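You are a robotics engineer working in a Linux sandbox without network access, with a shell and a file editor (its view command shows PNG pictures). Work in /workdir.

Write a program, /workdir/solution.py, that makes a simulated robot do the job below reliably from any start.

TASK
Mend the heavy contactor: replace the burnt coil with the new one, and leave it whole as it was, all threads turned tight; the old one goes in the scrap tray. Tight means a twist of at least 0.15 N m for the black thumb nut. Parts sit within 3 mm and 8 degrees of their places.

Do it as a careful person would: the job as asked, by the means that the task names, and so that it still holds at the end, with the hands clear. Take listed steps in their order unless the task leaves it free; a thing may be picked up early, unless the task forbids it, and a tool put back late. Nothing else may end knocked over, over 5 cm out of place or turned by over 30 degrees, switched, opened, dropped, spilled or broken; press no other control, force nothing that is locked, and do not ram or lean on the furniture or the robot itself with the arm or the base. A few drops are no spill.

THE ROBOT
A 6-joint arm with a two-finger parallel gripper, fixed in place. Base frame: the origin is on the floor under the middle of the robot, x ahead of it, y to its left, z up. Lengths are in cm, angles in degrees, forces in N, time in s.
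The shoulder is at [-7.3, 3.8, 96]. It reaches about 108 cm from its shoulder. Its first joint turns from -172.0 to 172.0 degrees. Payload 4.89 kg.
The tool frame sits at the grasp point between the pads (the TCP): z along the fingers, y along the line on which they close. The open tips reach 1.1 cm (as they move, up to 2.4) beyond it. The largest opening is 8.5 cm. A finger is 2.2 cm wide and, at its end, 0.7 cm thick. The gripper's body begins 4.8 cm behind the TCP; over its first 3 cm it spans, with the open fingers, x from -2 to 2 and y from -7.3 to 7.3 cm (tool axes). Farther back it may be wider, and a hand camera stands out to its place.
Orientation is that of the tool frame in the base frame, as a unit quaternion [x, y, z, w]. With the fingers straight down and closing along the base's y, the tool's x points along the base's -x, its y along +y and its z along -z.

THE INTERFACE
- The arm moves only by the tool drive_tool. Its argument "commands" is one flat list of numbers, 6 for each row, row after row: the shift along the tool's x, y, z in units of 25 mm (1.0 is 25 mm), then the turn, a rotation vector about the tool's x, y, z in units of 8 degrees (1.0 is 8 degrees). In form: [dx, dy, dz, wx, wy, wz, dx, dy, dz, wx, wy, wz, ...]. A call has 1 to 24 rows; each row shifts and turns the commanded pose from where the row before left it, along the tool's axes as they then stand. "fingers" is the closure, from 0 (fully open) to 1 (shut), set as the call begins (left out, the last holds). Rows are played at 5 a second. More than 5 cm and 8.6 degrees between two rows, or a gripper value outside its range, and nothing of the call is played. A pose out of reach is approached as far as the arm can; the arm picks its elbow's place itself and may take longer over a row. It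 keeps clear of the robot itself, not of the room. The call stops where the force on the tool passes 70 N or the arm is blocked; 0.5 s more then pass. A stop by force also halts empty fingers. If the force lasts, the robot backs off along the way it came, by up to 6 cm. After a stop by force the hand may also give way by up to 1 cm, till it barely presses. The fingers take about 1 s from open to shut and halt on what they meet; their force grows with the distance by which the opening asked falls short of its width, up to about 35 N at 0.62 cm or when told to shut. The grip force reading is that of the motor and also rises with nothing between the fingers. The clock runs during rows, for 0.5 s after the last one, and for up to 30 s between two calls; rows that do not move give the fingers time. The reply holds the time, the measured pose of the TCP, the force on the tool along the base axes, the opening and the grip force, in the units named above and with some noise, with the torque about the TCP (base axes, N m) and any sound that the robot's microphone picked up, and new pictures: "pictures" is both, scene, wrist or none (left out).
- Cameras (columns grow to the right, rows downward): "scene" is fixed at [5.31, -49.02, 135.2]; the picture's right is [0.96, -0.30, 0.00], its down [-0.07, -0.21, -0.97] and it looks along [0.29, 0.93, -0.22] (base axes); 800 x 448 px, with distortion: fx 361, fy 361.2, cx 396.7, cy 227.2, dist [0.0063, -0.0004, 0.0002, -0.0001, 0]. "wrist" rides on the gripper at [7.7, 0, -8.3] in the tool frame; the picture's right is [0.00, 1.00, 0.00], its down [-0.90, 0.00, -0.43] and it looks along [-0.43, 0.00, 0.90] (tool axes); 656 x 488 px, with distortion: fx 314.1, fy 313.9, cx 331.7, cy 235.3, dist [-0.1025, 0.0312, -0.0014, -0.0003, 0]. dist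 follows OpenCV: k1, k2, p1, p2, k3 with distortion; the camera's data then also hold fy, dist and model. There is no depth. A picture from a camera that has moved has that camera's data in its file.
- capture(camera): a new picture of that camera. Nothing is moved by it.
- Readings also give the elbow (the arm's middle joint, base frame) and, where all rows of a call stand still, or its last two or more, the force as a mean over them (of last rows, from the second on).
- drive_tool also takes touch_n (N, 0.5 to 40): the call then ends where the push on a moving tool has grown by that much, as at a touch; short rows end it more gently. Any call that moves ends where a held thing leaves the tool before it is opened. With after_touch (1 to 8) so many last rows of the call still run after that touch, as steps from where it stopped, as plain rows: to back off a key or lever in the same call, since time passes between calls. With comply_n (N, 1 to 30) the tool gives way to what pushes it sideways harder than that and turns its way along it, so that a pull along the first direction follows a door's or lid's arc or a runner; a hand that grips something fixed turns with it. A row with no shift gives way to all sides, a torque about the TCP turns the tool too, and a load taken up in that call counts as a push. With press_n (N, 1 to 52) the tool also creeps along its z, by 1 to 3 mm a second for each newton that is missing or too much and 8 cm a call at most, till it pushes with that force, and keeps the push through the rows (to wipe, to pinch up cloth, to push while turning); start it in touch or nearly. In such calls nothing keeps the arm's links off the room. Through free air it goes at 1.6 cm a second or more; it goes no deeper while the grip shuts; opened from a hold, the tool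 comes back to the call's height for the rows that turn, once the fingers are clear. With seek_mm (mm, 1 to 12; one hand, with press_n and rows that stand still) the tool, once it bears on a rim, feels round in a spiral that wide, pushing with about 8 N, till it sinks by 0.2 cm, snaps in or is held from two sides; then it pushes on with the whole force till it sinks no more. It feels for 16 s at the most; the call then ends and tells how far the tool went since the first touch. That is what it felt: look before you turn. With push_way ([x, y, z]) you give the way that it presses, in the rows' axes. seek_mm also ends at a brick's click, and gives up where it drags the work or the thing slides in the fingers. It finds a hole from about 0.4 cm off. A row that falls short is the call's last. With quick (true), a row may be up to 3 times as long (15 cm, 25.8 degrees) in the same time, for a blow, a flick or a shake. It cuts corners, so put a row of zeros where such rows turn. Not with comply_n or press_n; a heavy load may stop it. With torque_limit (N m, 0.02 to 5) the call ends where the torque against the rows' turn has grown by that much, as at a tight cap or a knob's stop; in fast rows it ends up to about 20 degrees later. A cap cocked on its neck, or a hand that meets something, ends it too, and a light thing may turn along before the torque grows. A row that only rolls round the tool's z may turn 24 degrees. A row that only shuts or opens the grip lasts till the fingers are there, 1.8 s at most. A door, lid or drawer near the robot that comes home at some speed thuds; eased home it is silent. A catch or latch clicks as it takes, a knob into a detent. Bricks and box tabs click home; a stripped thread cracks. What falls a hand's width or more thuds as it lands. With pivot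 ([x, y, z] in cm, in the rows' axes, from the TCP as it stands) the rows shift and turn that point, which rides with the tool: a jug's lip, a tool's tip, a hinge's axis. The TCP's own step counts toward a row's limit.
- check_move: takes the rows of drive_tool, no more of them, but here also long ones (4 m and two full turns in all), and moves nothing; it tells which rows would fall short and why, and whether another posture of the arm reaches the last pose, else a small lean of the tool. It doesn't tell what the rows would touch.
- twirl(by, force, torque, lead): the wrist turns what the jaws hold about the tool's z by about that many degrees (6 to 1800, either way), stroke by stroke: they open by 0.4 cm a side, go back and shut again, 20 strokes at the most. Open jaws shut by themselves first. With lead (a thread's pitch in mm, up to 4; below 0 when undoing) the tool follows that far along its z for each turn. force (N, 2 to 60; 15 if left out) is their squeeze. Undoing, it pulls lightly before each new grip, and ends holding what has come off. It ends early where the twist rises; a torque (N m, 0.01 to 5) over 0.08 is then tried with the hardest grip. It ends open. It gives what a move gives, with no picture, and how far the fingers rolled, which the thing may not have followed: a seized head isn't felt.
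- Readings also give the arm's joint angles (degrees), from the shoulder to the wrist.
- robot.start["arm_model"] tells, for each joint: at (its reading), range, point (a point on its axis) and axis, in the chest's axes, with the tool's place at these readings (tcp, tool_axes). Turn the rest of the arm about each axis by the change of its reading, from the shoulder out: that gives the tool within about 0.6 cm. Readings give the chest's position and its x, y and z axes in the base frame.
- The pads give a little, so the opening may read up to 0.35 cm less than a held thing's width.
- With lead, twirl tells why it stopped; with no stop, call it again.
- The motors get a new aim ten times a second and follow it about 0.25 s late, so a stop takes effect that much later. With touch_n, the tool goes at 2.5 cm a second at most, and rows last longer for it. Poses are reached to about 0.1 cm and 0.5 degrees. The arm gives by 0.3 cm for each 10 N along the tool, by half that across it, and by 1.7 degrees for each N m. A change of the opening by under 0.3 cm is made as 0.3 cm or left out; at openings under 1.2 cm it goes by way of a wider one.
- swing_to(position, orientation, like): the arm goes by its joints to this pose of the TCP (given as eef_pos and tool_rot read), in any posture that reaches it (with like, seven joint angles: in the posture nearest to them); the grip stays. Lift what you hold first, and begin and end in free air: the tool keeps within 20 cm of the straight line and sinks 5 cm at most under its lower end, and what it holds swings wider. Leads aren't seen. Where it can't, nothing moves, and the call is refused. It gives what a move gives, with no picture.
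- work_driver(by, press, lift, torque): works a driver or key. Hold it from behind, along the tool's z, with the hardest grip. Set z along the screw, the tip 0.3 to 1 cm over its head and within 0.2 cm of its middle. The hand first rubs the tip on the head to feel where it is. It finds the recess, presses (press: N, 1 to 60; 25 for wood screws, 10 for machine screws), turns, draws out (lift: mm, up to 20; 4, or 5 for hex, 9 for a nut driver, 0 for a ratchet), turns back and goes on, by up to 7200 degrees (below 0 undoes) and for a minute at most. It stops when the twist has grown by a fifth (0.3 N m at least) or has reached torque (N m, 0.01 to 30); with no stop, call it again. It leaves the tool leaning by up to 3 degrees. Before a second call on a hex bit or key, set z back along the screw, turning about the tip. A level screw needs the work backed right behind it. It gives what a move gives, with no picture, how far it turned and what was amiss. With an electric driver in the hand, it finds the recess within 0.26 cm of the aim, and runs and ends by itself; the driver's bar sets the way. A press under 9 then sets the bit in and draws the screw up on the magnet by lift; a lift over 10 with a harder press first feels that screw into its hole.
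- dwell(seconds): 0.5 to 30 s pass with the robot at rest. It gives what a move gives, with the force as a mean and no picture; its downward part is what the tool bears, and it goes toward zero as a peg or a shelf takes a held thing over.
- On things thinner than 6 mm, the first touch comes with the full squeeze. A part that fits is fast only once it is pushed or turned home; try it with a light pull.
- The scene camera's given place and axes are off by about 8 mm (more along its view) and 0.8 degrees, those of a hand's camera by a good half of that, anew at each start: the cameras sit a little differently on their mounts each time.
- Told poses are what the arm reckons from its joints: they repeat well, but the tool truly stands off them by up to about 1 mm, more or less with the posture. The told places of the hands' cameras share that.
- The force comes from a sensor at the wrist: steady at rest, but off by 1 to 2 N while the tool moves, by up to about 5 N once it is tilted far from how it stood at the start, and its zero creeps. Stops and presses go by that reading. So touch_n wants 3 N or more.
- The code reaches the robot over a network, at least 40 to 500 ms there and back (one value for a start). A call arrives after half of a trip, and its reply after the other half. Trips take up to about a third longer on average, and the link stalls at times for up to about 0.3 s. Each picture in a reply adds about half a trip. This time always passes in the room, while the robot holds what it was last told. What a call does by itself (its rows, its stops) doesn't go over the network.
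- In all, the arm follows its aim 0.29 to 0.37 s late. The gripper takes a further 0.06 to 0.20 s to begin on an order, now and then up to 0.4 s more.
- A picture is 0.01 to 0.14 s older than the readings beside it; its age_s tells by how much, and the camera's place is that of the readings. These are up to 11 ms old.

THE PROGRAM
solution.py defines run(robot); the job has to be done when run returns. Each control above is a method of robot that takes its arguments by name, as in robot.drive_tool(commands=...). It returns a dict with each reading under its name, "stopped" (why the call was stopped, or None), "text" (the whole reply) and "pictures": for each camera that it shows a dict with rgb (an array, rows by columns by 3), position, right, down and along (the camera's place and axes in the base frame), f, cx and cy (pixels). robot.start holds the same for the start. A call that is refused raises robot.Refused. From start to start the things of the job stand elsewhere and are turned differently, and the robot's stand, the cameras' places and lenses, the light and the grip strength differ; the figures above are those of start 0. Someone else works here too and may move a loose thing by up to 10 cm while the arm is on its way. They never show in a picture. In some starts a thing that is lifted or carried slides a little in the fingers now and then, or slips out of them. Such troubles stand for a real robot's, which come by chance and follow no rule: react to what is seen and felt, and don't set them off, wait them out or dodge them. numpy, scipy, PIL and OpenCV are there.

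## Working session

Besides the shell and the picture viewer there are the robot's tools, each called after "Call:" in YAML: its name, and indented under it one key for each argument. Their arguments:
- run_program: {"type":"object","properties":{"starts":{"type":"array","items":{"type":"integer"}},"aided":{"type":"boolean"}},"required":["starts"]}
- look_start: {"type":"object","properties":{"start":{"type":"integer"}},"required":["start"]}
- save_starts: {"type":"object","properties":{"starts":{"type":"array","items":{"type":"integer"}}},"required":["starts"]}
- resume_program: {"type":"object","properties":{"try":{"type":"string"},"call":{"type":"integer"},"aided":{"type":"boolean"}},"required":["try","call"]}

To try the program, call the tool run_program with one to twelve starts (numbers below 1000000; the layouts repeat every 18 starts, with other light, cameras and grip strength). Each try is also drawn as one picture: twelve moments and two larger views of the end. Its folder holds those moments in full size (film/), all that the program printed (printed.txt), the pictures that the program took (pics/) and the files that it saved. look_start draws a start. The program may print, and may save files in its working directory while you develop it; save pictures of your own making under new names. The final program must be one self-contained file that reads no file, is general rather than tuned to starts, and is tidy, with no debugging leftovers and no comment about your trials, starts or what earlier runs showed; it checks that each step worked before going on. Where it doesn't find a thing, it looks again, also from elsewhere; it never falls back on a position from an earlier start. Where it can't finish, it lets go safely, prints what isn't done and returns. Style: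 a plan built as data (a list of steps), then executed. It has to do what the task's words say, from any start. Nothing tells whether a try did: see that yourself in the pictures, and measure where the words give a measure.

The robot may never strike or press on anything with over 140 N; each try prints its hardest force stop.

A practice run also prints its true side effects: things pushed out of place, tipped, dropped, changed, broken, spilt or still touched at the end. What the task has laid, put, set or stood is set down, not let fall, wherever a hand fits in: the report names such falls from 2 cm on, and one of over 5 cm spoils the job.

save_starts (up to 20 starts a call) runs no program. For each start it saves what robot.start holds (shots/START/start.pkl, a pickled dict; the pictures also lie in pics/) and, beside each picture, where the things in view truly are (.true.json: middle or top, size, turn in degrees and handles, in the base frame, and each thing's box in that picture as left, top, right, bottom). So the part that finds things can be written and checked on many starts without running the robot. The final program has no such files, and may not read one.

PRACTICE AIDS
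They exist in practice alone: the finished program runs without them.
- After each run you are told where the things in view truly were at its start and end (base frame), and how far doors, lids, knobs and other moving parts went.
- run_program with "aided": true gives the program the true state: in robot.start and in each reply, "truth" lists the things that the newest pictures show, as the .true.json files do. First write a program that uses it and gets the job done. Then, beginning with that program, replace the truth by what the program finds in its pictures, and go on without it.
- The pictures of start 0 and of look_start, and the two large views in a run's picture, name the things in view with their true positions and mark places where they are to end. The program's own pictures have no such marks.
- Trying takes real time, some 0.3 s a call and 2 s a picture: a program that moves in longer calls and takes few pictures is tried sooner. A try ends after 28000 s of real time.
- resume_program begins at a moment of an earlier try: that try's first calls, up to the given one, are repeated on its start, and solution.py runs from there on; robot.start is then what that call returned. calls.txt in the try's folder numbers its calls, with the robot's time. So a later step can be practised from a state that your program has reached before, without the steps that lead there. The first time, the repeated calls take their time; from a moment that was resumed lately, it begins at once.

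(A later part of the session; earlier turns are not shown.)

```bash
cd /workdir && ls && md5sum solution.py old/final_v5.py && cat build.sh && wc -l src/*.py solution.py && cat src/a_geom.py
```

```text
__pycache__
brief.sh
build.sh
cal0.py
cal16.npy
cals.pkl
cfg_drop.json
crop.py
dev.py
dev_old.py
ed.py
fit16.pkl
lib0.py
lib1.py
m0.png
m1.png
m2.png
m3.py
meas.py
meas2.py
o1.txt
o2.txt
old
pics
runs
shots
show.py
solution.py
src
start0
t1.py
t10.py
t11.py
t12.py
t13.py
t14.py
t15.py
t16.py
t17.py
t18.py
t19.py
t2.py
t20.py
t21.py
t22.py
t23.py
t24.py
t25.py
t26.py
t27.py
t28.py
t29.py
t3.py
t30.py
t31.py
t32.py
t33.py
t34.py
t35.py
t36.py
t37.py
t38.py
t39.py
t4.py
t40.py
t41.py
t42.py
t43.py
t5.py
t6.py
t7.py
t8.py
t9.py
t9_old.py
tl.py
tools.py
v.png
v2.png
0308e01aae5e1c6e76c3d1351ad3a7c1  solution.py
0308e01aae5e1c6e76c3d1351ad3a7c1  old/final_v5.py
#!/bin/bash
# build.sh dev|final
cd /workdir
if [ "$1" = dev ]; then cat src/[a-y]_*.py src/z_dbg.py > solution.py; else cat src/[a-y]_*.py > solution.py; fi
python3 -m py_compile solution.py && wc -l solution.py
   253 src/a_geom.py
   304 src/b_vis.py
   132 src/c_arm.py
   245 src/d_world.py
   312 src/e_plan.py
   423 src/f_job.py
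   107 src/z_dbg.py
  1669 solution.py
  3445 total
"""Replace the burnt coil of the heavy contactor and put the contactor together again.

Everything is found with the wrist camera, by fitting wire models of the parts to the edges in its
pictures. Lengths are in cm, angles in degrees, forces in N. A pose is a 4 x 4 matrix. A part's own
frame has its origin in the middle of its underside, x along its length and z up.
"""
import collections
import functools
import itertools

import cv2
import numpy as np
from scipy.optimize import least_squares
from scipy.spatial.transform import Rotation

# ---------------------------------------------------------------------------------------- geometry

X, Y, Z = np.eye(3)


def pose(place=(0, 0, 0), yaw=0.0, pitch=0.0, roll=0.0):
    matrix = np.eye(4)
    matrix[:3, :3] = Rotation.from_euler('ZYX', [yaw, pitch, roll], degrees=True).as_matrix()
    matrix[:3, 3] = place
    return matrix


def apply(matrix, points):
    """Points carried by one pose, or by each of a stack of poses."""
    moved = np.asarray(points, float) @ np.swapaxes(matrix[..., :3, :3], -1, -2)
    return moved + (matrix[:3, 3] if matrix.ndim == 2 else matrix[:, None, :3, 3])


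def nudged(matrix, change):
    """The pose shifted by change[:3] and turned about its origin by change[3:6], in base axes."""
    change = np.asarray(change, float)
    result = np.broadcast_to(matrix, change.shape[:-1] + (4, 4)).copy()
    result[..., :3, :3] = Rotation.from_rotvec(change[..., 3:6], degrees=True).as_matrix() @ result[..., :3, :3]
    result[..., :3, 3] += change[..., :3]
    return result


def shifted(matrix, shift):
    return pose(shift) @ matrix


def wrap(angle, period=360.0):
    return (angle + period / 2) % period - period / 2


def unit(vector):
    return vector / max(np.linalg.norm(vector), 1e-9)


def heading(vector):
    return float(np.degrees(np.arctan2(vector[1], vector[0])))


def along(angle):
    return np.array([np.cos(np.radians(angle)), np.sin(np.radians(angle)), 0.0])


def tilt(matrix):
    return float(np.degrees(np.arccos(np.clip(matrix[2, 2], -1, 1))))


def grid(*axes):
    return np.array(list(itertools.product(*axes)), float)


def span(reach, step):
    count = int(round(reach / step))
    return np.arange(-count, count + 1) * step


def turn_onto(vector, goal):
    """The smallest turn, as a rotation vector, that brings one unit vector onto another."""
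    axis = np.cross(vector, goal)
    return unit(axis) * np.degrees(np.arctan2(np.linalg.norm(axis), vector @ goal))


def angle_between(first, second):
    return float(np.degrees(np.arccos(np.clip(((first[:3, :3] * second[:3, :3]).sum() - 1) / 2, -1, 1))))


# ------------------------------------------------------------------------------------- wire models

EDGE_STEP = 0.2


class Shape:
    """Boxes (rows of middle and half size) that fill a thing, and samples along its edges.

    A sample has a place, a direction and the normals of the faces on its two sides. Its tone is
    +1 or -1 where the first face is known to be the brighter or the darker one. A faint sample
    shows only where it lies on the outline.
    """

    def __init__(self, boxes=(), samples=()):
        self.boxes = np.reshape(np.array(boxes, float), (-1, 6))
        self.samples = np.reshape(np.array(samples, float), (-1, 14))
        self.place, self.way, self.face, self.flank = np.split(self.samples[:, :12], 4, axis=1)
        self.tone, self.faint = self.samples[:, 12], self.samples[:, 13] > 0

    def __add__(self, other):
        return Shape(np.vstack([self.boxes, other.boxes]), np.vstack([self.samples, other.samples]))

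    def at(self, xs=(0,), ys=(0,), z=0):
        """Copies of the shape at all the given offsets."""
        offsets = grid(xs, ys, [z])
        return Shape([self.boxes + np.pad(offset, (0, 3)) for offset in offsets],
                     [self.samples + np.pad(offset, (0, 11)) for offset in offsets])

    def skin(self, step):
        """Points on the faces of the boxes, at most `step` apart."""
        points = []
        for box in self.boxes:
            lattice = grid(*[np.linspace(-1, 1, int(2 * half / step) + 2) for half in box[3:]])
            points.append(box[:3] + box[3:] * lattice[np.abs(lattice).max(1) == 1])
        return np.vstack(points)


def line(start, end, face, flank, tone=0, faint=False):
    start, step = np.array(start, float), np.subtract(end, start)
    length = np.linalg.norm(step)
    shares = np.linspace(0, 1, int(length / EDGE_STEP + 1.5))[1:-1]
    return Shape(samples=[[*(start + share * step), *(step / length), *face, *flank, tone, faint] for share in shares])


def rectangle(length, width, z, up=1, tone=0, flat=True):
    ring = [np.array([sx * length / 2, up * sy * width / 2, z]) for sx, sy in ((1, -1), (1, 1), (-1, 1), (-1, -1))]
    sides = [line(a, b, up * Z, up * Z if flat else np.cross(b - a, up * Z) / np.linalg.norm(b - a), tone)
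             for a, b in zip(ring, ring[1:] + ring[:1])]
    return sum(sides, Shape())


def circle(radius, z, up=1, tone=0, flat=True):
    count = max(10, int(2 * np.pi * radius / EDGE_STEP * 1.5))
    spokes = [along(360 * i / count) for i in range(count)]
    return Shape(samples=[[*(radius * spoke + z * Z), *np.cross(up * Z, spoke), *(up * Z),
                           *(up * Z if flat else spoke), tone, not flat] for spoke in spokes])


def filler(length, width, bottom, top):
    return Shape([[0, 0, (bottom + top) / 2, length / 2, width / 2, (top - bottom) / 2]])


def block(length, width, bottom, top, tone=0):
    uprights = [line([x, y, bottom], [x, y, top], np.sign(x) * X, np.sign(y) * Y)
                for x, y in grid((-length / 2, length / 2), (-width / 2, width / 2))]
    return sum(uprights, filler(length, width, bottom, top) + rectangle(length, width, top, 1, tone, False)
               + rectangle(length, width, bottom, -1, 0, False))


def barrel(radius, bottom, top):
    sides = [line(radius * along(a) + bottom * Z, radius * along(a) + top * Z, along(a - 7.5), along(a + 7.5), 0, True)
             for a in range(0, 360, 15)]
    core = [filler(a * radius, b * radius, bottom, top) for a, b in ((1.9, 0.6), (1.4, 1.4), (0.6, 1.9))]
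    return sum(sides + core, Shape())


def post(radius, bottom, top):
    return barrel(radius, bottom, top) + circle(radius, top, flat=False) + circle(radius, bottom, -1, flat=False)


def ribs(radius, heights):
    """Rings round a barrel. Their short normals make them count only where they are seen square on."""
    return Shape(samples=[[*(radius * along(a) + z * Z), *along(a + 90), *along(a) / 4, *along(a) / 4, 0, False]
                          for a, z in grid(range(0, 360, 20), heights)])


STUDS, PEGS, POLES = (-5.1, 5.1), (-2.0, 2.0), (-2.6, 0.0, 2.6)

BASE = (block(15.5, 9.1, 0, 0.8) + circle(0.32, 0.8).at((-7.06, 7.06), (-3.82, 3.82))
        + block(11.95, 5.9, 0.8, 1.8) + block(1.82, 5.53, 1.8, 7).at((-5.07, 5.07))
        + (filler(0.58, 0.58, 1.8, 7) + rectangle(0.58, 0.58, 7)).at((-3.8, 3.8), (-2.45, 2.45))
        + filler(1.5, 1.9, 1.8, 4.4) + rectangle(1.25, 1.63, 4.54, tone=1)
        + (filler(0.8, 2, 1.8, 4.54) + rectangle(0.8, 2, 4.54, tone=1)).at((-3.54, 3.54))
        + barrel(0.28, 7, 12).at(STUDS))
COIL = (block(5.78, 4.58, 0, 0.2) + filler(5.6, 4.4, 0.2, 2.6) + block(5.78, 4.58, 2.6, 2.8)
        + rectangle(1.65, 2.05, 2.8, tone=-1) + rectangle(1.65, 2.05, 0, -1, -1) + filler(0.8, 0.8, 2.8, 3.5).at(PEGS))
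SPRING = (barrel(0.7, 0, 2.2) + circle(0.72, 2.16, tone=1) + circle(0.56, 2.16, tone=-1)
          + circle(0.72, 0.04, -1, 1) + circle(0.56, 0.04, -1, -1) + ribs(0.72, np.linspace(0.2, 2.0, 10)))
CARRIER = (block(1.56, 1.96, 0.05, 1.5) + block(0.8, 1.96, 0.05, 1.5).at((-3.53, 3.53)) + block(7.95, 3.96, 1.5, 2.55)
           + (filler(1.22, 3.6, 2.55, 2.8) + rectangle(1.22, 3.6, 2.8, tone=1)
              + circle(0.35, 2.92).at(ys=(-1.3, 1.3))).at(POLES))
HEAD = (block(11.95, 5.55, 0, 2.4, 1) + rectangle(1.75, 2.35, 2.4, tone=-1).at(POLES)
        + circle(0.43, 2.4, tone=-1).at(POLES, (-2.15, 2.15)) + circle(0.34, 2.4, tone=-1).at(STUDS))
COVER = (block(11.92, 2.92, 0, 1.4) + circle(0.33, 1.4, tone=-1).at(STUDS)
         + rectangle(0.17, 1.95, 1.4, tone=-1).at((-0.75, -0.25, 0.25, 0.75)).at(POLES))
NUT = post(0.7, 0, 0.42) + post(1.16, 0.42, 1.41) + circle(0.3, 1.41) + circle(0.3, 0, -1)
TRAY = (filler(11.9, 9.9, 0, 0.4) + filler(0.22, 9.9, 0, 2.55).at((-5.84, 5.84))
        + filler(11.9, 0.22, 0, 2.55).at(ys=(-4.85, 4.85))
        + Shape(samples=block(11.9, 9.92, 0, 2.55).samples) + rectangle(11.47, 9.48, 2.55))
STUD_AXES = grid(STUDS, [0], range(7, 13))
WHOLE = BASE + COIL.at(z=1.8) + HEAD.at(z=7) + COVER.at(z=9.4) + NUT.at(STUDS, z=10.8)
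WRIST = filler(7.4, 7.4, -20, -8) + filler(4.5, 4.6, -12, -8.8).at([4.3]) + filler(4.2, 4.6, -11.5, -7.2).at([8.6])


def tip_reach(opening):
    """How far the finger tips stand out beyond the TCP at this opening."""
    return np.sqrt(5.7 ** 2 - (opening / 2 - 0.55) ** 2) - 3.27


def hand_shape(opening):
    """The fingers, their linkage and the gripper's body, in the tool frame."""
    tip, side = tip_reach(opening), opening / 2
    swing = np.arcsin((side - 0.55) / 5.7) + 0.98
    pin, elbow = (side + 2.55, tip - 5.1), (3.06 + 3.18 * np.sin(swing), 3.18 * np.cos(swing) - 8.35)
    links = [filler(2.8, 1.5, z - 0.75, z + 0.75).at(ys=(-y, y)) for y, z in np.linspace(pin, elbow, 5)]
    return sum(links, filler(2.3, 0.8, tip - 3.8, tip).at(ys=(-side - 0.4, side + 0.4))
               + filler(2.0, 1.4, tip - 4.0, tip - 1.9).at(ys=(-side - 0.7, side + 0.7))
               + filler(3.9, 2.4, tip - 7.0, tip - 3.7).at(ys=(-side - 0.9, side + 0.9))
               + filler(4.0, 2 * side + 5.0, -8.0, -4.8) + filler(2.8, 2 * elbow[0], -9.0, elbow[1]))


@functools.lru_cache(None)
def hand_model(opening):
    """The hand, wrist and camera in the tool frame: points on them, the room that each should have, their shape."""
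    tips = rectangle(2.3, 0.8, tip_reach(opening)).at(ys=(-opening / 2 - 0.4, opening / 2 + 0.4))
    points = np.vstack([tips.place, hand_shape(opening).skin(1.0), WRIST.skin(1.5)])
    room = np.interp(tip_reach(opening) - points[:, 2], [0, 2, 4], [0.18, 0.25, 0.8])
    return points, room, hand_shape(opening) + WRIST


def gaps(points, things, limit=5.0):
    """Each point's distance, up to the limit, from the things, given as (shape, pose); below 0 inside."""
    gap = np.full(len(points), limit)
    for shape, where in things:
        local, (middles, halves) = apply(np.linalg.inv(where), points), np.hsplit(shape.boxes, 2)
        near = np.flatnonzero((np.abs(local) < (np.abs(middles) + halves).max(0) + limit).all(1))
        beyond = np.abs(local[near, None] - middles) - halves
        distance = np.linalg.norm(np.maximum(beyond, 0), axis=2) + np.minimum(beyond.max(2), 0)
        gap[near] = np.minimum(gap[near], distance.min(1))
    return gap


def blocked(points, eye, things):
    """Which points are hidden from the eye by any of the things, given as (shape, pose)."""
    hidden = np.zeros(len(points), bool)
    for shape, where in things:
        back = np.linalg.inv(where)
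        start = apply(back, eye)
        rays = apply(back, points) - start
        rays *= 1 - 0.08 / np.linalg.norm(rays, axis=1, keepdims=True)
        rays[np.abs(rays) < 1e-9] = 1e-9
        middle = (shape.boxes[:, None, :3] - start) / rays
        half = (shape.boxes[:, None, 3:] - 0.005) / np.abs(rays)
        enter, leave = (middle - half).max(-1), (middle + half).min(-1)
        hidden |= ((enter < leave) & (enter < 1) & (leave > 0)).any(0)
    return hidden
```

```bash
cd /workdir && cat t9.py
```

```text
from dev import *
def first_shift(r):
    for n in range(10,20):
        j=job_at(r,n)
        if j.world.parts['new coil'].pose is not None: return j
if __name__=='__main__':
  for r in sys.argv[1:]:
    j=first_shift(r); w=j.world; P=j.planner; F=w.frame; print(r, 'tray',fmt(w.tray.pose,F),'coil',fmt(w.parts['new coil'].pose,F))
    for act,name in PLAN:
      goal={'take_out':'bench','scrap':'tray','fit':'seat'}.get(act)
      p=w.parts.get(name)
      while goal and not w.has_arrived(p,goal):
        t0=time.time(); g=P.choose_grasp(p,goal); t1=time.time()
        path=P.route(backed(g.tool,5.5),g.opening); t2=time.time()
        j.arm.aim=g.tool; hold=np.linalg.inv(g.tool)@p.pose; p.placed(None)
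        path=P.route(g.target@np.linalg.inv(hold),g.width,apply(hold,p.skin)); t3=time.time()
        print(f'{name:14}',fmt(g.tool,F),'o%.1f'%g.opening,fmt(g.target,F),g.goal,'z',' '.join('%.0f'%(p.bottom(t@hold)-w.level()) for t in path),'t %.1f %.1f %.1f'%(t1-t0,t2-t1,t3-t2))
        j.arm.aim=shifted(g.target@np.linalg.inv(hold),6*Z); p.placed(g.target); j.arm.opening=g.width+.8
```

```bash
cd /workdir && cat src/d_world.py src/e_plan.py
```

```text
# ------------------------------------------------------------------------------------------- parts

NUT_START = 0.6         # how far above its seat a nut rests on the start of the thread
TRAY_FLOOR = 0.4
SEEN = 0.5              # share of a model's edges that shows a part to be where it is expected
FOUND = 0.62            # rating that shows a part to be where it was not expected

# Ways in which a part can lie on the bench, as (pitch, roll).
UPRIGHT = [(0, 0)]
ANY_FACE = UPRIGHT + [(0, 180), (0, 90), (0, -90), (90, 0), (-90, 0)]

# Colours, as ranges of shade and of blueness; both are logarithms of ratios to the bench's wood.
BLACK = [(-9, -0.6), (-1.1, 9)]
BROWN = [(-9, -0.5), (-9, -0.12)]
PALE = [(-2.2, 9), (-0.25, 9)]
SHINY = [(-9, 9), (-0.7, 9)]


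class Part:
    """A loose thing. `seat` is its place in the contactor; `turns` leave it looking the same."""

    def __init__(self, shape, size, colour, seat, turns, attitudes):
        self.shape, self.size, self.colour, self.seat = shape, np.array(size), np.array(colour), seat
        self.turns, self.attitudes = turns, attitudes
        self.round = len(turns) > 2
        self.skin = shape.skin(0.7)
        self.pose = self.last_pose = self.first_pose = None
        self.doubt = None       # a view that should have shown the part but did not
        self.fallen = False
        self.idle_moves = 0     # moves in a row that have brought it no nearer to its goal

    def middle(self, where):
        return apply(where, self.size[2] / 2 * Z)

    def bottom(self, where):
        return apply(where, self.skin)[:, 2].min()

    def spins(self, where):
        """Whether a turn about the vertical leaves the part looking the same."""
        return self.round and abs(where[2, 2]) > 0.97

    def overturned(self, where):
        return where @ pose(self.size[2] * Z, roll=180)

    def placed(self, where):
        self.pose, self.doubt = where, None
        self.last_pose = self.last_pose if where is None else where


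def make_parts():
    any_turn, half_turn = range(0, 360, 45), (0, 180)
    coil = [(0, 0, 1.8), half_turn, ANY_FACE + [(0, 163)]]
    parts = {
        'arc cover': Part(COVER, (12, 3, 1.4), PALE, (0, 0, 9.4), [0], ANY_FACE),
        'terminal head': Part(HEAD, (12, 5.6, 2.4), PALE, (0, 0, 7), [0], ANY_FACE),
        'magnet carrier': Part(CARRIER, (8, 4, 2.8), BLACK, (0, 0, 5.4), [0], ANY_FACE + [(0, 55)]),
        'burnt coil': Part(COIL, (5.8, 4.6, 2.8), BROWN, *coil),
        'new coil': Part(COIL, (5.8, 4.6, 2.8), PALE, *coil),
        'scrap tray': Part(TRAY, (12, 10, 2.6), BROWN, None, half_turn, UPRIGHT),
    }
    for side, stud, peg in zip(('left', 'right'), STUDS, PEGS):
        parts[f'{side} nut'] = Part(NUT, (2.4, 2.4, 1.4), BLACK, (stud, 0, 10.8), any_turn, ANY_FACE[:4])
        parts[f'{side} spring'] = Part(SPRING, (1.5, 1.5, 2.2), SHINY, (peg, 0, 4.6), any_turn, UPRIGHT + [(0, 90)])
    return dict(sorted(parts.items(), key=lambda item: -item[1].size.prod()))


class World:
    """What is known of the contactor, the bench and the parts, and how pictures add to it."""

    def __init__(self):
        self.parts = make_parts()
        self.tray = self.parts['scrap tray']
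        self.frame = self.bench = None
        self.survey = None      # views from before anything was touched, and the things in them

    def things(self, *but):
        placed = [part for part in self.parts.values() if part.pose is not None and part not in but]
        return [(BASE, self.frame)] + [(part.shape, part.pose) for part in placed]

    def level(self):
        return self.frame[2, 3]

    def yaw(self):
        return heading(self.frame[:, 0])

    def over(self, place, yaw):
        return self.frame @ pointing_down(place, yaw)

    def seat(self, part):
        return self.frame @ pose(part.seat)

    def is_seated(self, part, where):
        if part.seat is None or where is None:
            return False
        error = np.linalg.inv(self.seat(part)) @ where
        rise = 0.25 + (NUT_START if part.shape is NUT else 0)
        return (np.hypot(*error[:2, 3]) < 0.3 and -0.3 < error[2, 3] < rise and tilt(error) < 6
                and (part.round or abs(wrap(heading(error[:, 0]), 180)) < 6))

    def has_arrived(self, part, goal):
        if goal == 'seat' or part.pose is None:
            return self.is_seated(part, part.pose)
        height, skin = part.bottom(part.pose) - self.level(), apply(part.pose, part.skin)
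        if goal == 'tray':
            inside = np.abs(apply(np.linalg.inv(self.tray.pose), skin)[:, :2]) < self.tray.size[:2] / 2
            return inside.all() and height < TRAY_FLOOR + 0.4 and tilt(part.pose) < 8
        return tilt(part.pose) < 5 and height < 0.25 and gaps(skin, self.things(part)).min() > 0.9

    # ---- checking parts where they are expected

    def is_missing(self, part, view):
        """Whether the view should show the part but does not."""
        if view is None or part.pose is None or np.linalg.norm(part.pose[:3, 3] - view.eye()) > 36:
            return False
        share, count = agreement(part.shape, part.pose, [view], self.things(part))
        return share < 0.25 and count > 0.6 * view.facing(part.shape, part.pose).sum()

    def review(self, view):
        for part in self.parts.values():
            if self.is_missing(part, view):
                part.doubt = view

    def fit_level(self, part, guess, view, reach):
        """The part's best pose near the guess, at the same height and tilt, and its share of edges found."""
        others, turn = self.things(part), 0 if part.spins(guess) else 1
        poses = nudged(guess, grid(span(reach, 0.15), span(reach, 0.15), [0], [0], [0], span(turn * 6 * reach, 2)))
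        fits = [refine(part.shape, start, [view], others, [0.3, 0.3, 0, 0, 0, 2 * turn], (4, 2.5, 1.5))
                for start in [guess] + Matcher(part.shape, [view], others).best(poses, 0.15)]
        fits = [fit for fit in fits if np.linalg.norm((fit - guess)[:3, 3]) < 1.5 * reach + 0.1] or [guess]
        return max(((fit, agreement(part.shape, fit, [view], others)[0]) for fit in fits), key=lambda pair: pair[1])

    def confirm(self, part, view, guess, reach):
        """Take the part's pose from the view if it is near the guess; tells whether it is."""
        where, share = self.fit_level(part, guess, view, reach)
        part.placed(where if share > SEEN else None)
        return share > SEEN

    # ---- finding parts that could be anywhere

    def around(self, part):
        """The other things, as far as their places are not in doubt."""
        return self.things(part, *[other for other in self.parts.values() if other.doubt is not None])

    def let_down(self, part, poses, ground):
        """The poses moved up or down until the part lies on the ground."""
        points = np.random.default_rng(0).permutation(part.skin)[:100]
        points = np.vstack([points, part.shape.skin(99)[:40]])
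        poses[:, 2, 3] += np.concatenate([self.bench.lift_needed(ground, apply(stack, points))
                                          for stack in np.array_split(poses, len(poses) // 2000 + 1)])
        return poses

    def candidates(self, part, things, centre, radius, attitudes):
        """Poses in which the part could lie around the centre: flat on a face, or askew on the things."""
        heights = self.bench.heights(things)
        ground = cv2.morphologyEx(heights, cv2.MORPH_OPEN, np.ones((3, 3)))
        cells = apply(self.frame, self.bench.cells)
        wanted = np.linalg.norm((cells - centre)[:, :2], axis=1) < radius
        if self.survey:
            wanted &= self.bench.backdrop.ravel() < 2
        cells = cells[wanted & (part.round | (self.bench.cells % 1 == 0).all(1))]
        turned = []
        for pitch, roll in attitudes:
            period = 360 if roll % 90 or part.shape is NUT else 180
            yaws = [0] if part.spins(pose(pitch=pitch, roll=roll)) else np.arange(0, period, 15 if part.round else 7.5)
            turned += [pose(yaw=yaw, pitch=pitch, roll=roll) for yaw in yaws]
        poses = np.tile(turned, (len(cells), 1, 1))
        poses[:, :3, 3] = np.repeat(cells, len(turned), axis=0) - poses[:, :3, 2] * part.size[2] / 2
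        poses = [self.let_down(part, poses, ground)]
        cells = cells[self.bench.read(cv2.dilate(heights, np.ones((2 * int(part.size[0]) + 1,) * 2)), cells) > 0]
        if len(attitudes) > 1 and len(cells):
            random, count = np.random.default_rng(0), int(np.clip(60 * len(cells), 8000, 20000))
            for layer, spread in itertools.product((ground, heights), (15, 90)):
                places = random.choice(cells, count) + random.uniform(-0.5, 0.5, (count, 3))
                changes = np.hstack([places, random.normal(0, spread, (count, 3)) * [1, 1, 1.5]])
                poses.append(self.let_down(part, nudged(pose(yaw=self.yaw()), changes), layer))
        return np.concatenate(poses)

    def flattened(self, part, where):
        """The pose of rest that this one comes close to, on the part's seat or flat on something, or None."""
        if part.shape is SPRING and tilt(where) > 90:
            where = part.overturned(where)
        up = where[2, :3]
        upward = unit(up * [1, 1, 0]) if part.round and abs(up[2]) < 0.7 else np.sign(up) * (abs(up) == abs(up).max())
        turn = turn_onto(where[:3, :3] @ upward, Z)
        flat = nudged(where, [0, 0, 0, *turn])
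        flat = shifted(flat, part.middle(where) - part.middle(flat))
        levels = [0, TRAY_FLOOR, 0.8] + ([part.seat[2]] if part.seat else [])
        drop = min((part.bottom(flat) - self.level() - level for level in levels), key=abs)
        return shifted(flat, -drop * Z) if np.linalg.norm(turn) < 2 + 36 / part.size[0] and abs(drop) < 0.4 else None

    def is_at_rest(self, part, where):
        """Whether the part's middle lies over the places at which it touches the bench or other things."""
        skin = apply(where, part.skin)
        touches = skin[(skin[:, 2] < self.level() + 0.2) | (gaps(skin, self.things(part)) < 0.25), :2]
        hull = cv2.convexHull(np.float32(touches)) if len(touches) else None
        return hull is not None and cv2.pointPolygonTest(hull, part.middle(where)[:2].tolist(), True) > -0.15

    def has_its_colour(self, part, where, views):
        skin, things = apply(where, part.skin), self.around(part) + [(part.shape, where)]
        colours = np.vstack([view.colours(skin)[view.sees(skin, things)] for view in views]) - self.bench.wood
        if len(colours) < 5:
            return False
        colour = np.array([np.percentile(colours[:, 1], 25), np.median(colours[:, 2] - colours[:, 0])])
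        return (part.colour[:, 0] < colour).all() and (colour < part.colour[:, 1]).all()

    def rating(self, part, where, views, masks):
        """How sure it is that the part lies at this pose, and on how many edge samples that rests."""
        others, middle = self.around(part), part.middle(where)
        share, count = agreement(part.shape, where, views, others, masks)
        twins = [part.middle(other) for shape, other in others if shape is part.shape]
        if (share < 0.3 or count < 15 * len(views) or part.bottom(where) < self.level() - 0.3
                or any(np.linalg.norm(twin - middle) < 0.8 * part.size.min() for twin in twins)):
            return 0, count
        share -= 0.3 * (not self.has_its_colour(part, where, views)) + 0.15 * (not self.is_at_rest(part, where))
        if self.is_seated(part, where):
            return share + 0.1, count
        if self.survey and np.linalg.norm(middle - part.middle(part.first_pose)) > 2:
            share -= max(0, agreement(part.shape, where, *self.survey)[0] - 0.35)
        return share, count

    def locate(self, part, views, centre, radius, attitudes, hints=()):
        """The likeliest poses of the part around the centre, each with its rating, best first."""
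        others = self.around(part)
        matcher = Matcher(part.shape, views, others)
        grounds = [others] if len(others) == len(self.things(part)) else [others, self.things(part)]
        poses = np.concatenate([self.candidates(part, things, centre, radius, attitudes) for things in grounds])
        starts = matcher.best(poses, 0.3 if part.round else 0.5, 24)
        starts = matcher.best(matcher.improve(starts, part.size[0]), 0.14, 6) + starts[:3] + list(hints)
        if len(attitudes) > 1:
            starts += [part.overturned(start) for start in starts[:2] + list(hints)]
        if part.last_pose is not None:
            starts += [part.last_pose, self.seat(part)] if part.seat else [part.last_pose]
        rated = []
        for start in starts:
            fits = [refine(part.shape, start, views, others, [0.3] * 3 + [5] * 3, (4, 2.5, 1.5))]
            for flat in (self.flattened(part, fits[0]), self.flattened(part, start)):
                if flat is not None and len(fits) == 1:
                    freedom = [0.3, 0.3, 0, 0, 0, 0 if part.spins(flat) else 2]
                    fits.append(refine(part.shape, flat, views, others, freedom, (3, 1.5)))
            for fit, bonus in zip(fits, (0, 0.08)):
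                rating, count = self.rating(part, fit, views, matcher.masks)
                rated.append(((rating + bonus - 0.3) * np.sqrt(count), fit, rating + bonus))
        return [(fit, rating) for _, fit, rating in sorted(rated, key=lambda entry: -entry[0]) if rating > 0.4]


# ---------------------------------------------------------------------------------------- planning

TRAVEL_HEIGHT = 14.0    # of the empty hand over the bench, clear of the studs
CARRY_HEIGHT = 4.0      # of a carried part over the bench, clear of other loose parts
APPROACH = 5.5          # distance from which the hand looks at a part before it takes it
ARM_RADIUS = 7.5        # of the wrist's joints and the forearm, with some room to spare
FEELER = 1.0            # opening at which the finger tips touch or slide things
FORBIDDEN = 100.0       # cost of what cannot be done

Grasp = collections.namedtuple('Grasp', 'tool width opening target goal')


def backed(tool, distance):
    return tool @ pose(-distance * Z)


def lean_cost(tool):
    lean = 180 - tilt(tool)
    return 0.06 * lean + 0.001 * lean ** 2


def quarter_turns(part, up):
    """How many quarter turns in the hand bring the part upright; `up` is the vertical in its own frame."""
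    if abs(up[2]) > 0.8:
        return 0 if up[2] > 0 else 2
    return 2 if part.size[0] > FULL_OPENING - 1 and abs(up[1]) > abs(up[0]) else 1


class Planner:
    """Chooses viewpoints, routes, places to put things, and grasps."""

    def __init__(self, world, arm):
        self.world, self.arm = world, arm
        self.failed = []        # tool poses at which a part could not be taken

    # ---- what the arm can do

    def strain(self, *tools):
        """A cost for poses near the ends of the arm's reach or of its last joint's range."""
        postures = [self.arm.posture(tool) for tool in tools]
< truncated lines 286-325 >
...ings()) + 9 * alike + 4 * hidden
                    - 0.3 * tool[:3, 0] @ self.arm.aim[:3, 0])

        for _ in range(2):
            chosen.append(poses.pop(np.argmin([cost(tool) for tool in poses])))
        return chosen

    def route(self, end, opening, cargo=None):
        """The shortest low way that clears everything, from over the tool to over `end`.
        `cargo` are points of a carried part, in the tool frame."""
        world, bench, arm, start = self.world, self.world.bench, self.arm, self.arm.aim
        heights = bench.heights(world.things())
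        under_arm = np.maximum(bench.grown(heights, ARM_RADIUS + 1), bench.grown_backdrop(ARM_RADIUS - 2))
        under_hand = np.maximum(cv2.dilate(heights, np.ones((5, 5))), bench.grown_backdrop(0)) + 1.4
        under_hand = np.maximum(under_hand, TRAVEL_HEIGHT if cargo is None else CARRY_HEIGHT)
        points = hand_model(round(float(opening), 1))[0]
        points = points if cargo is None else np.vstack([points, cargo])
        across = (end - start)[:3, 3]
        detours = [[], [shifted(start, across)], [shifted(end, -across)]]
        detours += [[shifted(tool, 7 * along(world.yaw() + angle))]
                    for tool in (start, end) for angle in range(0, 360, 90)]
        routes = []
        for stops in detours:
            legs = zip([start, *stops], [*stops, end])
            tools = np.array([start] + [tool for a, b in legs for tool in arm.glide(a, b, 0.75, 2.7)])
            need = bench.lift_needed(under_hand, apply(tools, points))
            arms = np.array([self.arm_points(tool) for tool in tools[::2]])
            need[::2] = np.maximum(need[::2], bench.lift_needed(under_arm, arms))
            need[[0, -1]] = np.maximum(need[[0, -1]], 0)
            index = np.arange(len(need))
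            need = (tools[:, 2, 3] + need - 1.1 * np.abs(index - index[:, None])).max(1)
            tools[:, 2, 3] = np.minimum(np.maximum.accumulate(need), np.maximum.accumulate(need[::-1])[::-1])
            over = tools[:, 2, 3] - world.level()
            routes.append((over.sum() + over.max() ** 2 + 30 * self.strain(*tools[::4]), list(tools)))
        tools = [self.within_reach(tool, 0.5) for tool in min(routes, key=lambda route: route[0])[1]]
        return thinned(tools, 4.0 if cargo is None else 2.9)

    # ---- where to put things

    def free_spots(self, part, things, footprint):
        """Places on the bare bench for a part with this footprint, each with a cost, best first."""
        world, bench = self.world, self.world.bench
        room = bench.depth_within(bench.heights(things) == 0)
        places = np.pad(bench.cells[(bench.cells % 1 == 0).all(1) & (bench.to_rim.ravel() > 1)], ((0, 0), (0, 3)))
        turns = [0] if footprint[0] == footprint[1] else [0, 90, -90]
        spots = np.concatenate([world.frame @ nudged(pose(yaw=turn), places) for turn in turns])
        outline = apply(spots, filler(*footprint, 0, 0).skin(1.0))
        to_things, to_rim = (bench.read(layer, outline).min(1) for layer in (room, bench.to_rim))
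        radius = np.linalg.norm((spots[:, :3, 3] - self.arm.shoulder)[:, :2], axis=1)
        wanted = 3 if tilt(part.last_pose) < 20 else 5
        cost = (1.5 * np.maximum(0, wanted - to_things) ** 2 + 0.15 * np.maximum(0, 6 + 3 * part.round - to_rim) ** 2
                + 0.15 * np.linalg.norm(spots[:, :2, 3] - part.last_pose[:2, 3], axis=1)
                + 0.5 * np.maximum(0, radius - self.arm.stretch)
                + 1.5 * (np.abs(spots[:, :3, 0] @ world.frame[:3, 0]) < 0.5))
        cost[(to_things < 1.5) | (to_rim < 1.0)] = np.inf
        grips = [pointing_down((tip_reach(part.size[1]) + 0.3) * Z, turn) for turn in (0, 180, 90, 270)]
        for index in np.argsort(cost):
            hands = (spots[index] @ grip for grip in grips[:4 if part.round else 2] if np.isfinite(cost[index]))
            if any(self.strain(hand) + self.crowding([hand], part.size[1] + 1.6, things) < 1 for hand in hands):
                yield cost[index], spots[index]
                cost[np.abs(spots - spots[index]).max((1, 2)) < wanted - 0.5] = np.inf

    def parking_spots(self, part, footprint):
        """Free spots for the part that leave room for the larger parts still to be taken out."""
        world = self.world
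        things = world.things(part)
        for other in world.parts.values():
            larger = other.size[:2].prod() > part.size[:2].prod()
            if larger and other.shape is not COIL and world.is_seated(other, other.pose):
                for _, spot in itertools.islice(self.free_spots(other, things, other.size[:2]), 1):
                    things.append((other.shape, spot))
        return (list(itertools.islice(self.free_spots(part, things, footprint), 6))
                or list(itertools.islice(self.free_spots(part, world.things(part), footprint), 6)))

    def targets(self, part, tool, goal, spots):
        """Where the part could go from this grip, as lists of (cost, pose) that differ only in place and heading.
        If not to its goal, then onto the bench: upright, or a quarter turn nearer to upright."""
        world = self.world
        if goal == 'seat':
            seat = shifted(world.seat(part), (NUT_START if part.shape is NUT else 0) * Z)
            yield goal, [(0, seat @ pose(yaw=turn)) for turn in part.turns]
        if goal == 'tray':
            floor = shifted(world.tray.pose, TRAY_FLOOR * Z)
            yield goal, [(0.1 * (turn % 180 > 0), floor @ pose(yaw=turn)) for turn in range(0, 360, 45)]
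        extra = 0 if goal == 'bench' else 15
        turns = part.turns if tilt(part.pose) < 20 or part.round else (0, 180)
        yield 'bench', [(extra + cost, spot @ pose(yaw=turn)) for cost, spot in spots(*part.size[:2]) for turn in turns]
        if tilt(part.pose) > 20:
            across = tool[:3, 1] @ part.pose[:3, :3]
            if abs(across[2]) < 0.5:
                ups = [unit(np.cross(across, Z)), unit(np.cross(Z, across)), -Z]
            else:
                ups = [unit(part.pose[2, :3] * [1, 1, 0])] if part.round else [X, -X, Y, -Y]
            for up in ups:
                lying = nudged(np.eye(4), [0, 0, 0, *turn_onto(up + 1e-6 * X, Z)])
                lying = shifted(lying, -part.middle(lying) * [1, 1, 0] - part.bottom(lying) * Z)
                width = round(2 * np.linalg.norm(apply(lying, part.skin)[:, :2], axis=1).max())
                yield 'bench', [(extra + 22 * quarter_turns(part, up) + cost, spot @ pose(yaw=turn) @ lying)
                                for cost, spot in spots(width, width) for turn in range(0, 360, 45)]

    def outlook(self, part, where, things):
        """A cost for how hard it will be to give the part its next quarter turn from this pose."""
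        left = quarter_turns(part, where[2, :3])
        if left == 0:
            return 0
        ways = [heading(where[:3, :3] @ side) for side in ([Z] if left == 1 else [X, -X])]
        hands = [backed(pointing_down(part.middle(where) + 0.5 * Z, way + turn, pitch), 2.3)
                 for way in ways for turn, pitch in ((180, 32), (0, -56))]
        costs = [self.strain(hand, backed(hand, APPROACH)) + self.crowding([hand], 6, things) for hand in hands]
        return min(25, *costs)

    # ---- how to take things

    def closing_lines(self, part):
        """The lines along which the fingers can close on the part, each with a cost and the part's width."""
        axes = part.pose[:3, :3].T
        if not part.round:
            return [(3 * (i != 1) + 4 * (width > FULL_OPENING - 1), axes[i], width)
                    for i, width in enumerate(part.size) if width < FULL_OPENING]
        if abs(axes[2, 2]) < 0.85:
            return [(0, unit(np.cross(axes[2], Z)), part.size[0]), (3, axes[2], part.size[2])]
        return [(0.2 * (turn > 0), unit(np.cross(axes[2], along(self.world.yaw() + turn))), part.size[0])
                for turn in (0, 45, 90, 135)]

    def grips(self, part):
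        """Ways to close on the part as it lies: a cost, the tool's pose at its middle, and the width."""
        for (cost, line, width), sign, pitch in itertools.product(self.closing_lines(part), (1, -1), span(64, 8)):
            if abs(line[2]) < 0.85:
                across = sign * line
                ahead = unit(np.cross(across, -Z))
                tool = pose(part.middle(part.pose))
                tool[:3, :3] = np.array([ahead, across, np.cross(ahead, across)]).T
                tool = tool @ pose(pitch=-pitch)
                yield cost + lean_cost(tool), tool, width

    def reach_in(self, part, tool, width, target):
        """The tool pose with the pads as deep on the part as the ground allows, here and at the target."""
        extent = np.abs(tool[:3, 2] @ part.pose[:3, :3]) @ part.size / 2
        tool = backed(tool, tip_reach(width) - min(extent - 0.25, 1.0))
        corners = grid((-1.15, 1.15), (-width / 2 - 0.8, width / 2 + 0.8), [tip_reach(width)])
        for where in (part.pose, target):
            carry = where @ np.linalg.inv(part.pose)
            up = carry[2, :3] - tool[:3, 1] * (carry[2, :3] @ tool[:3, 1])
            floor = part.bottom(where) + (0.25 if tilt(part.pose) < 10 else 0.12)
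            tool = shifted(tool, max(0, floor - apply(carry @ tool, corners)[:, 2].min()) * up / max(up @ up, 0.3))
        return tool

    def entering(self, part, tool, width):
        """The cost of getting the open hand round the part and of lifting it, and the opening for that."""
        hover, choices = backed(tool, APPROACH), []
        for play, cost in ((1.6, 0), (0.7, 1)):
            opening = min(width + play, FULL_OPENING)
            poses = [tool, backed(tool, 2.5), hover, shifted(tool, 3 * Z)]
            cost += self.crowding(poses, opening, self.world.things(part))
            own = self.crowding([tool, hover, shifted(hover, 4 * Z)], opening, [(part.shape, part.pose)])
            choices.append((cost + FORBIDDEN * (own >= FORBIDDEN), opening))
        cost, opening = min(choices)
        tried = sum(np.linalg.norm((tool - other)[:3, 3]) < 1.5 and angle_between(tool, other) < 20
                    for other in self.failed)
        return cost + 0.4 * FORBIDDEN * tried + self.strain(tool, hover), opening

    def leaving(self, part, release, width):
        """The cost of letting go of the part and of drawing the hand back."""
        poses = [release, backed(release, 2.5), backed(release, APPROACH), shifted(release, 4 * Z)]
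        return self.strain(*poses) + self.crowding(poses, min(width + 0.8, FULL_OPENING), self.world.things(part))

    def is_idle(self, part, goal, aim, target):
        """Whether a move to the target leaves the part as far from its goal as it is now."""
        before, after = (quarter_turns(part, where[2, :3]) for where in (part.pose, target))
        return after >= before and (aim != goal or after > 0)

    def choose_grasp(self, part, goal):
        """The easiest way to take the part and to set it down at its goal, or on the way there; None if none."""
        arm, lowest, best = self.arm, 1.5 * FORBIDDEN, None

        @functools.lru_cache(None)
        def spots(*footprint):
            found = self.parking_spots(part, footprint)
            return [(cost - found[0][0], spot) for cost, spot in found]

        for grip_cost, grip, width in sorted(self.grips(part), key=lambda entry: entry[0]):
            for aim, targets in self.targets(part, grip, goal, spots):
                if not targets or grip_cost + targets[0][0] >= lowest:
                    continue
                tool = self.reach_in(part, grip, width, targets[0][1])
                hold = np.linalg.inv(tool) @ part.pose
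                releases = [target @ np.linalg.inv(hold) for _, target in targets]
                shortfall = max(0, part.middle(hold)[2] - tip_reach(width) + 0.2)
                idling = 20 * part.idle_moves * self.is_idle(part, goal, aim, targets[0][1])
                cost = grip_cost + lean_cost(releases[0]) + 10 * shortfall + idling
                if cost + targets[0][0] >= lowest or 180 - tilt(releases[0]) > (4 if aim == 'seat' else 68):
                    continue
                entering, opening = self.entering(part, tool, width)
                cost += entering + 0.002 * abs(arm.posture(tool).last - arm.posture(arm.aim).last)
                for (extra, target), release in zip(targets, releases if entering < FORBIDDEN else []):
                    total = cost + extra + 0.012 * abs(arm.posture(release).last - arm.posture(tool).last)
                    leaving = self.leaving(part, release, width) if total < lowest else FORBIDDEN
                    if leaving < FORBIDDEN and total + leaving < lowest:
                        total += leaving + self.outlook(part, target, self.world.things(part))
                        if total < lowest:
                            lowest, best = total, Grasp(tool, width, opening, target, aim)
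        part.idle_moves = part.idle_moves + 1 if best and self.is_idle(part, goal, best.goal, best.target) else 0
        return best

    def easiest(self, choices, opening, things):
        """Of several moves, given as (cost, start, end), the start and end of the one that suits the hand best."""
        costs = [cost + self.strain(start, end) + self.crowding([start, end, backed(start, 3)], opening, things)
                 + 0.002 * abs(self.arm.posture(start).last - self.arm.posture(self.arm.aim).last)
                 for cost, start, end in choices]
        if min(costs) >= FORBIDDEN:
            raise Unfinished('the hand has no room to get at the part')
        return choices[np.argmin(costs)][1:]

    def choose_slide(self, part):
        """Tool poses at the start and the end of a slide that takes a hemmed-in part out into the open."""
        world, bench = self.world, self.world.bench
        skin, middle, things = apply(part.pose, part.skin), part.middle(part.pose), world.things(part)
        height = part.bottom(part.pose) - world.level()
        if height > 2 or world.is_seated(part, part.pose):
            raise Unfinished('the part lies where the hand cannot take it')
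        room = np.clip(np.minimum(bench.depth_within(bench.heights(things) < height + 0.3), bench.to_rim), -9, 4)

        def effort(shift):
            rooms = [np.sort(bench.read(room, skin + share * shift))[:20].mean() for share in np.linspace(0, 1, 7)]
            return 0.2 * np.linalg.norm(shift) - rooms[-1] + 5 * (rooms[0] - min(rooms))

        shift = min((length * along(angle) for length, angle in grid((2, 4, 6), range(0, 360, 15))), key=effort)
        top = skin[np.linalg.norm((skin - middle)[:, :2], axis=1) < 2, 2].max()
        tools = [(2 * aside, pointing_down([*middle[:2], top + tip_reach(FEELER)] + aside * along(yaw), yaw + turn))
                 for aside, yaw, turn in grid((0, 0.5, 1.0), range(0, 360, 30), (0, 180))]
        return self.easiest([(cost, tool, shifted(tool, shift)) for cost, tool in tools], FEELER, things)
```

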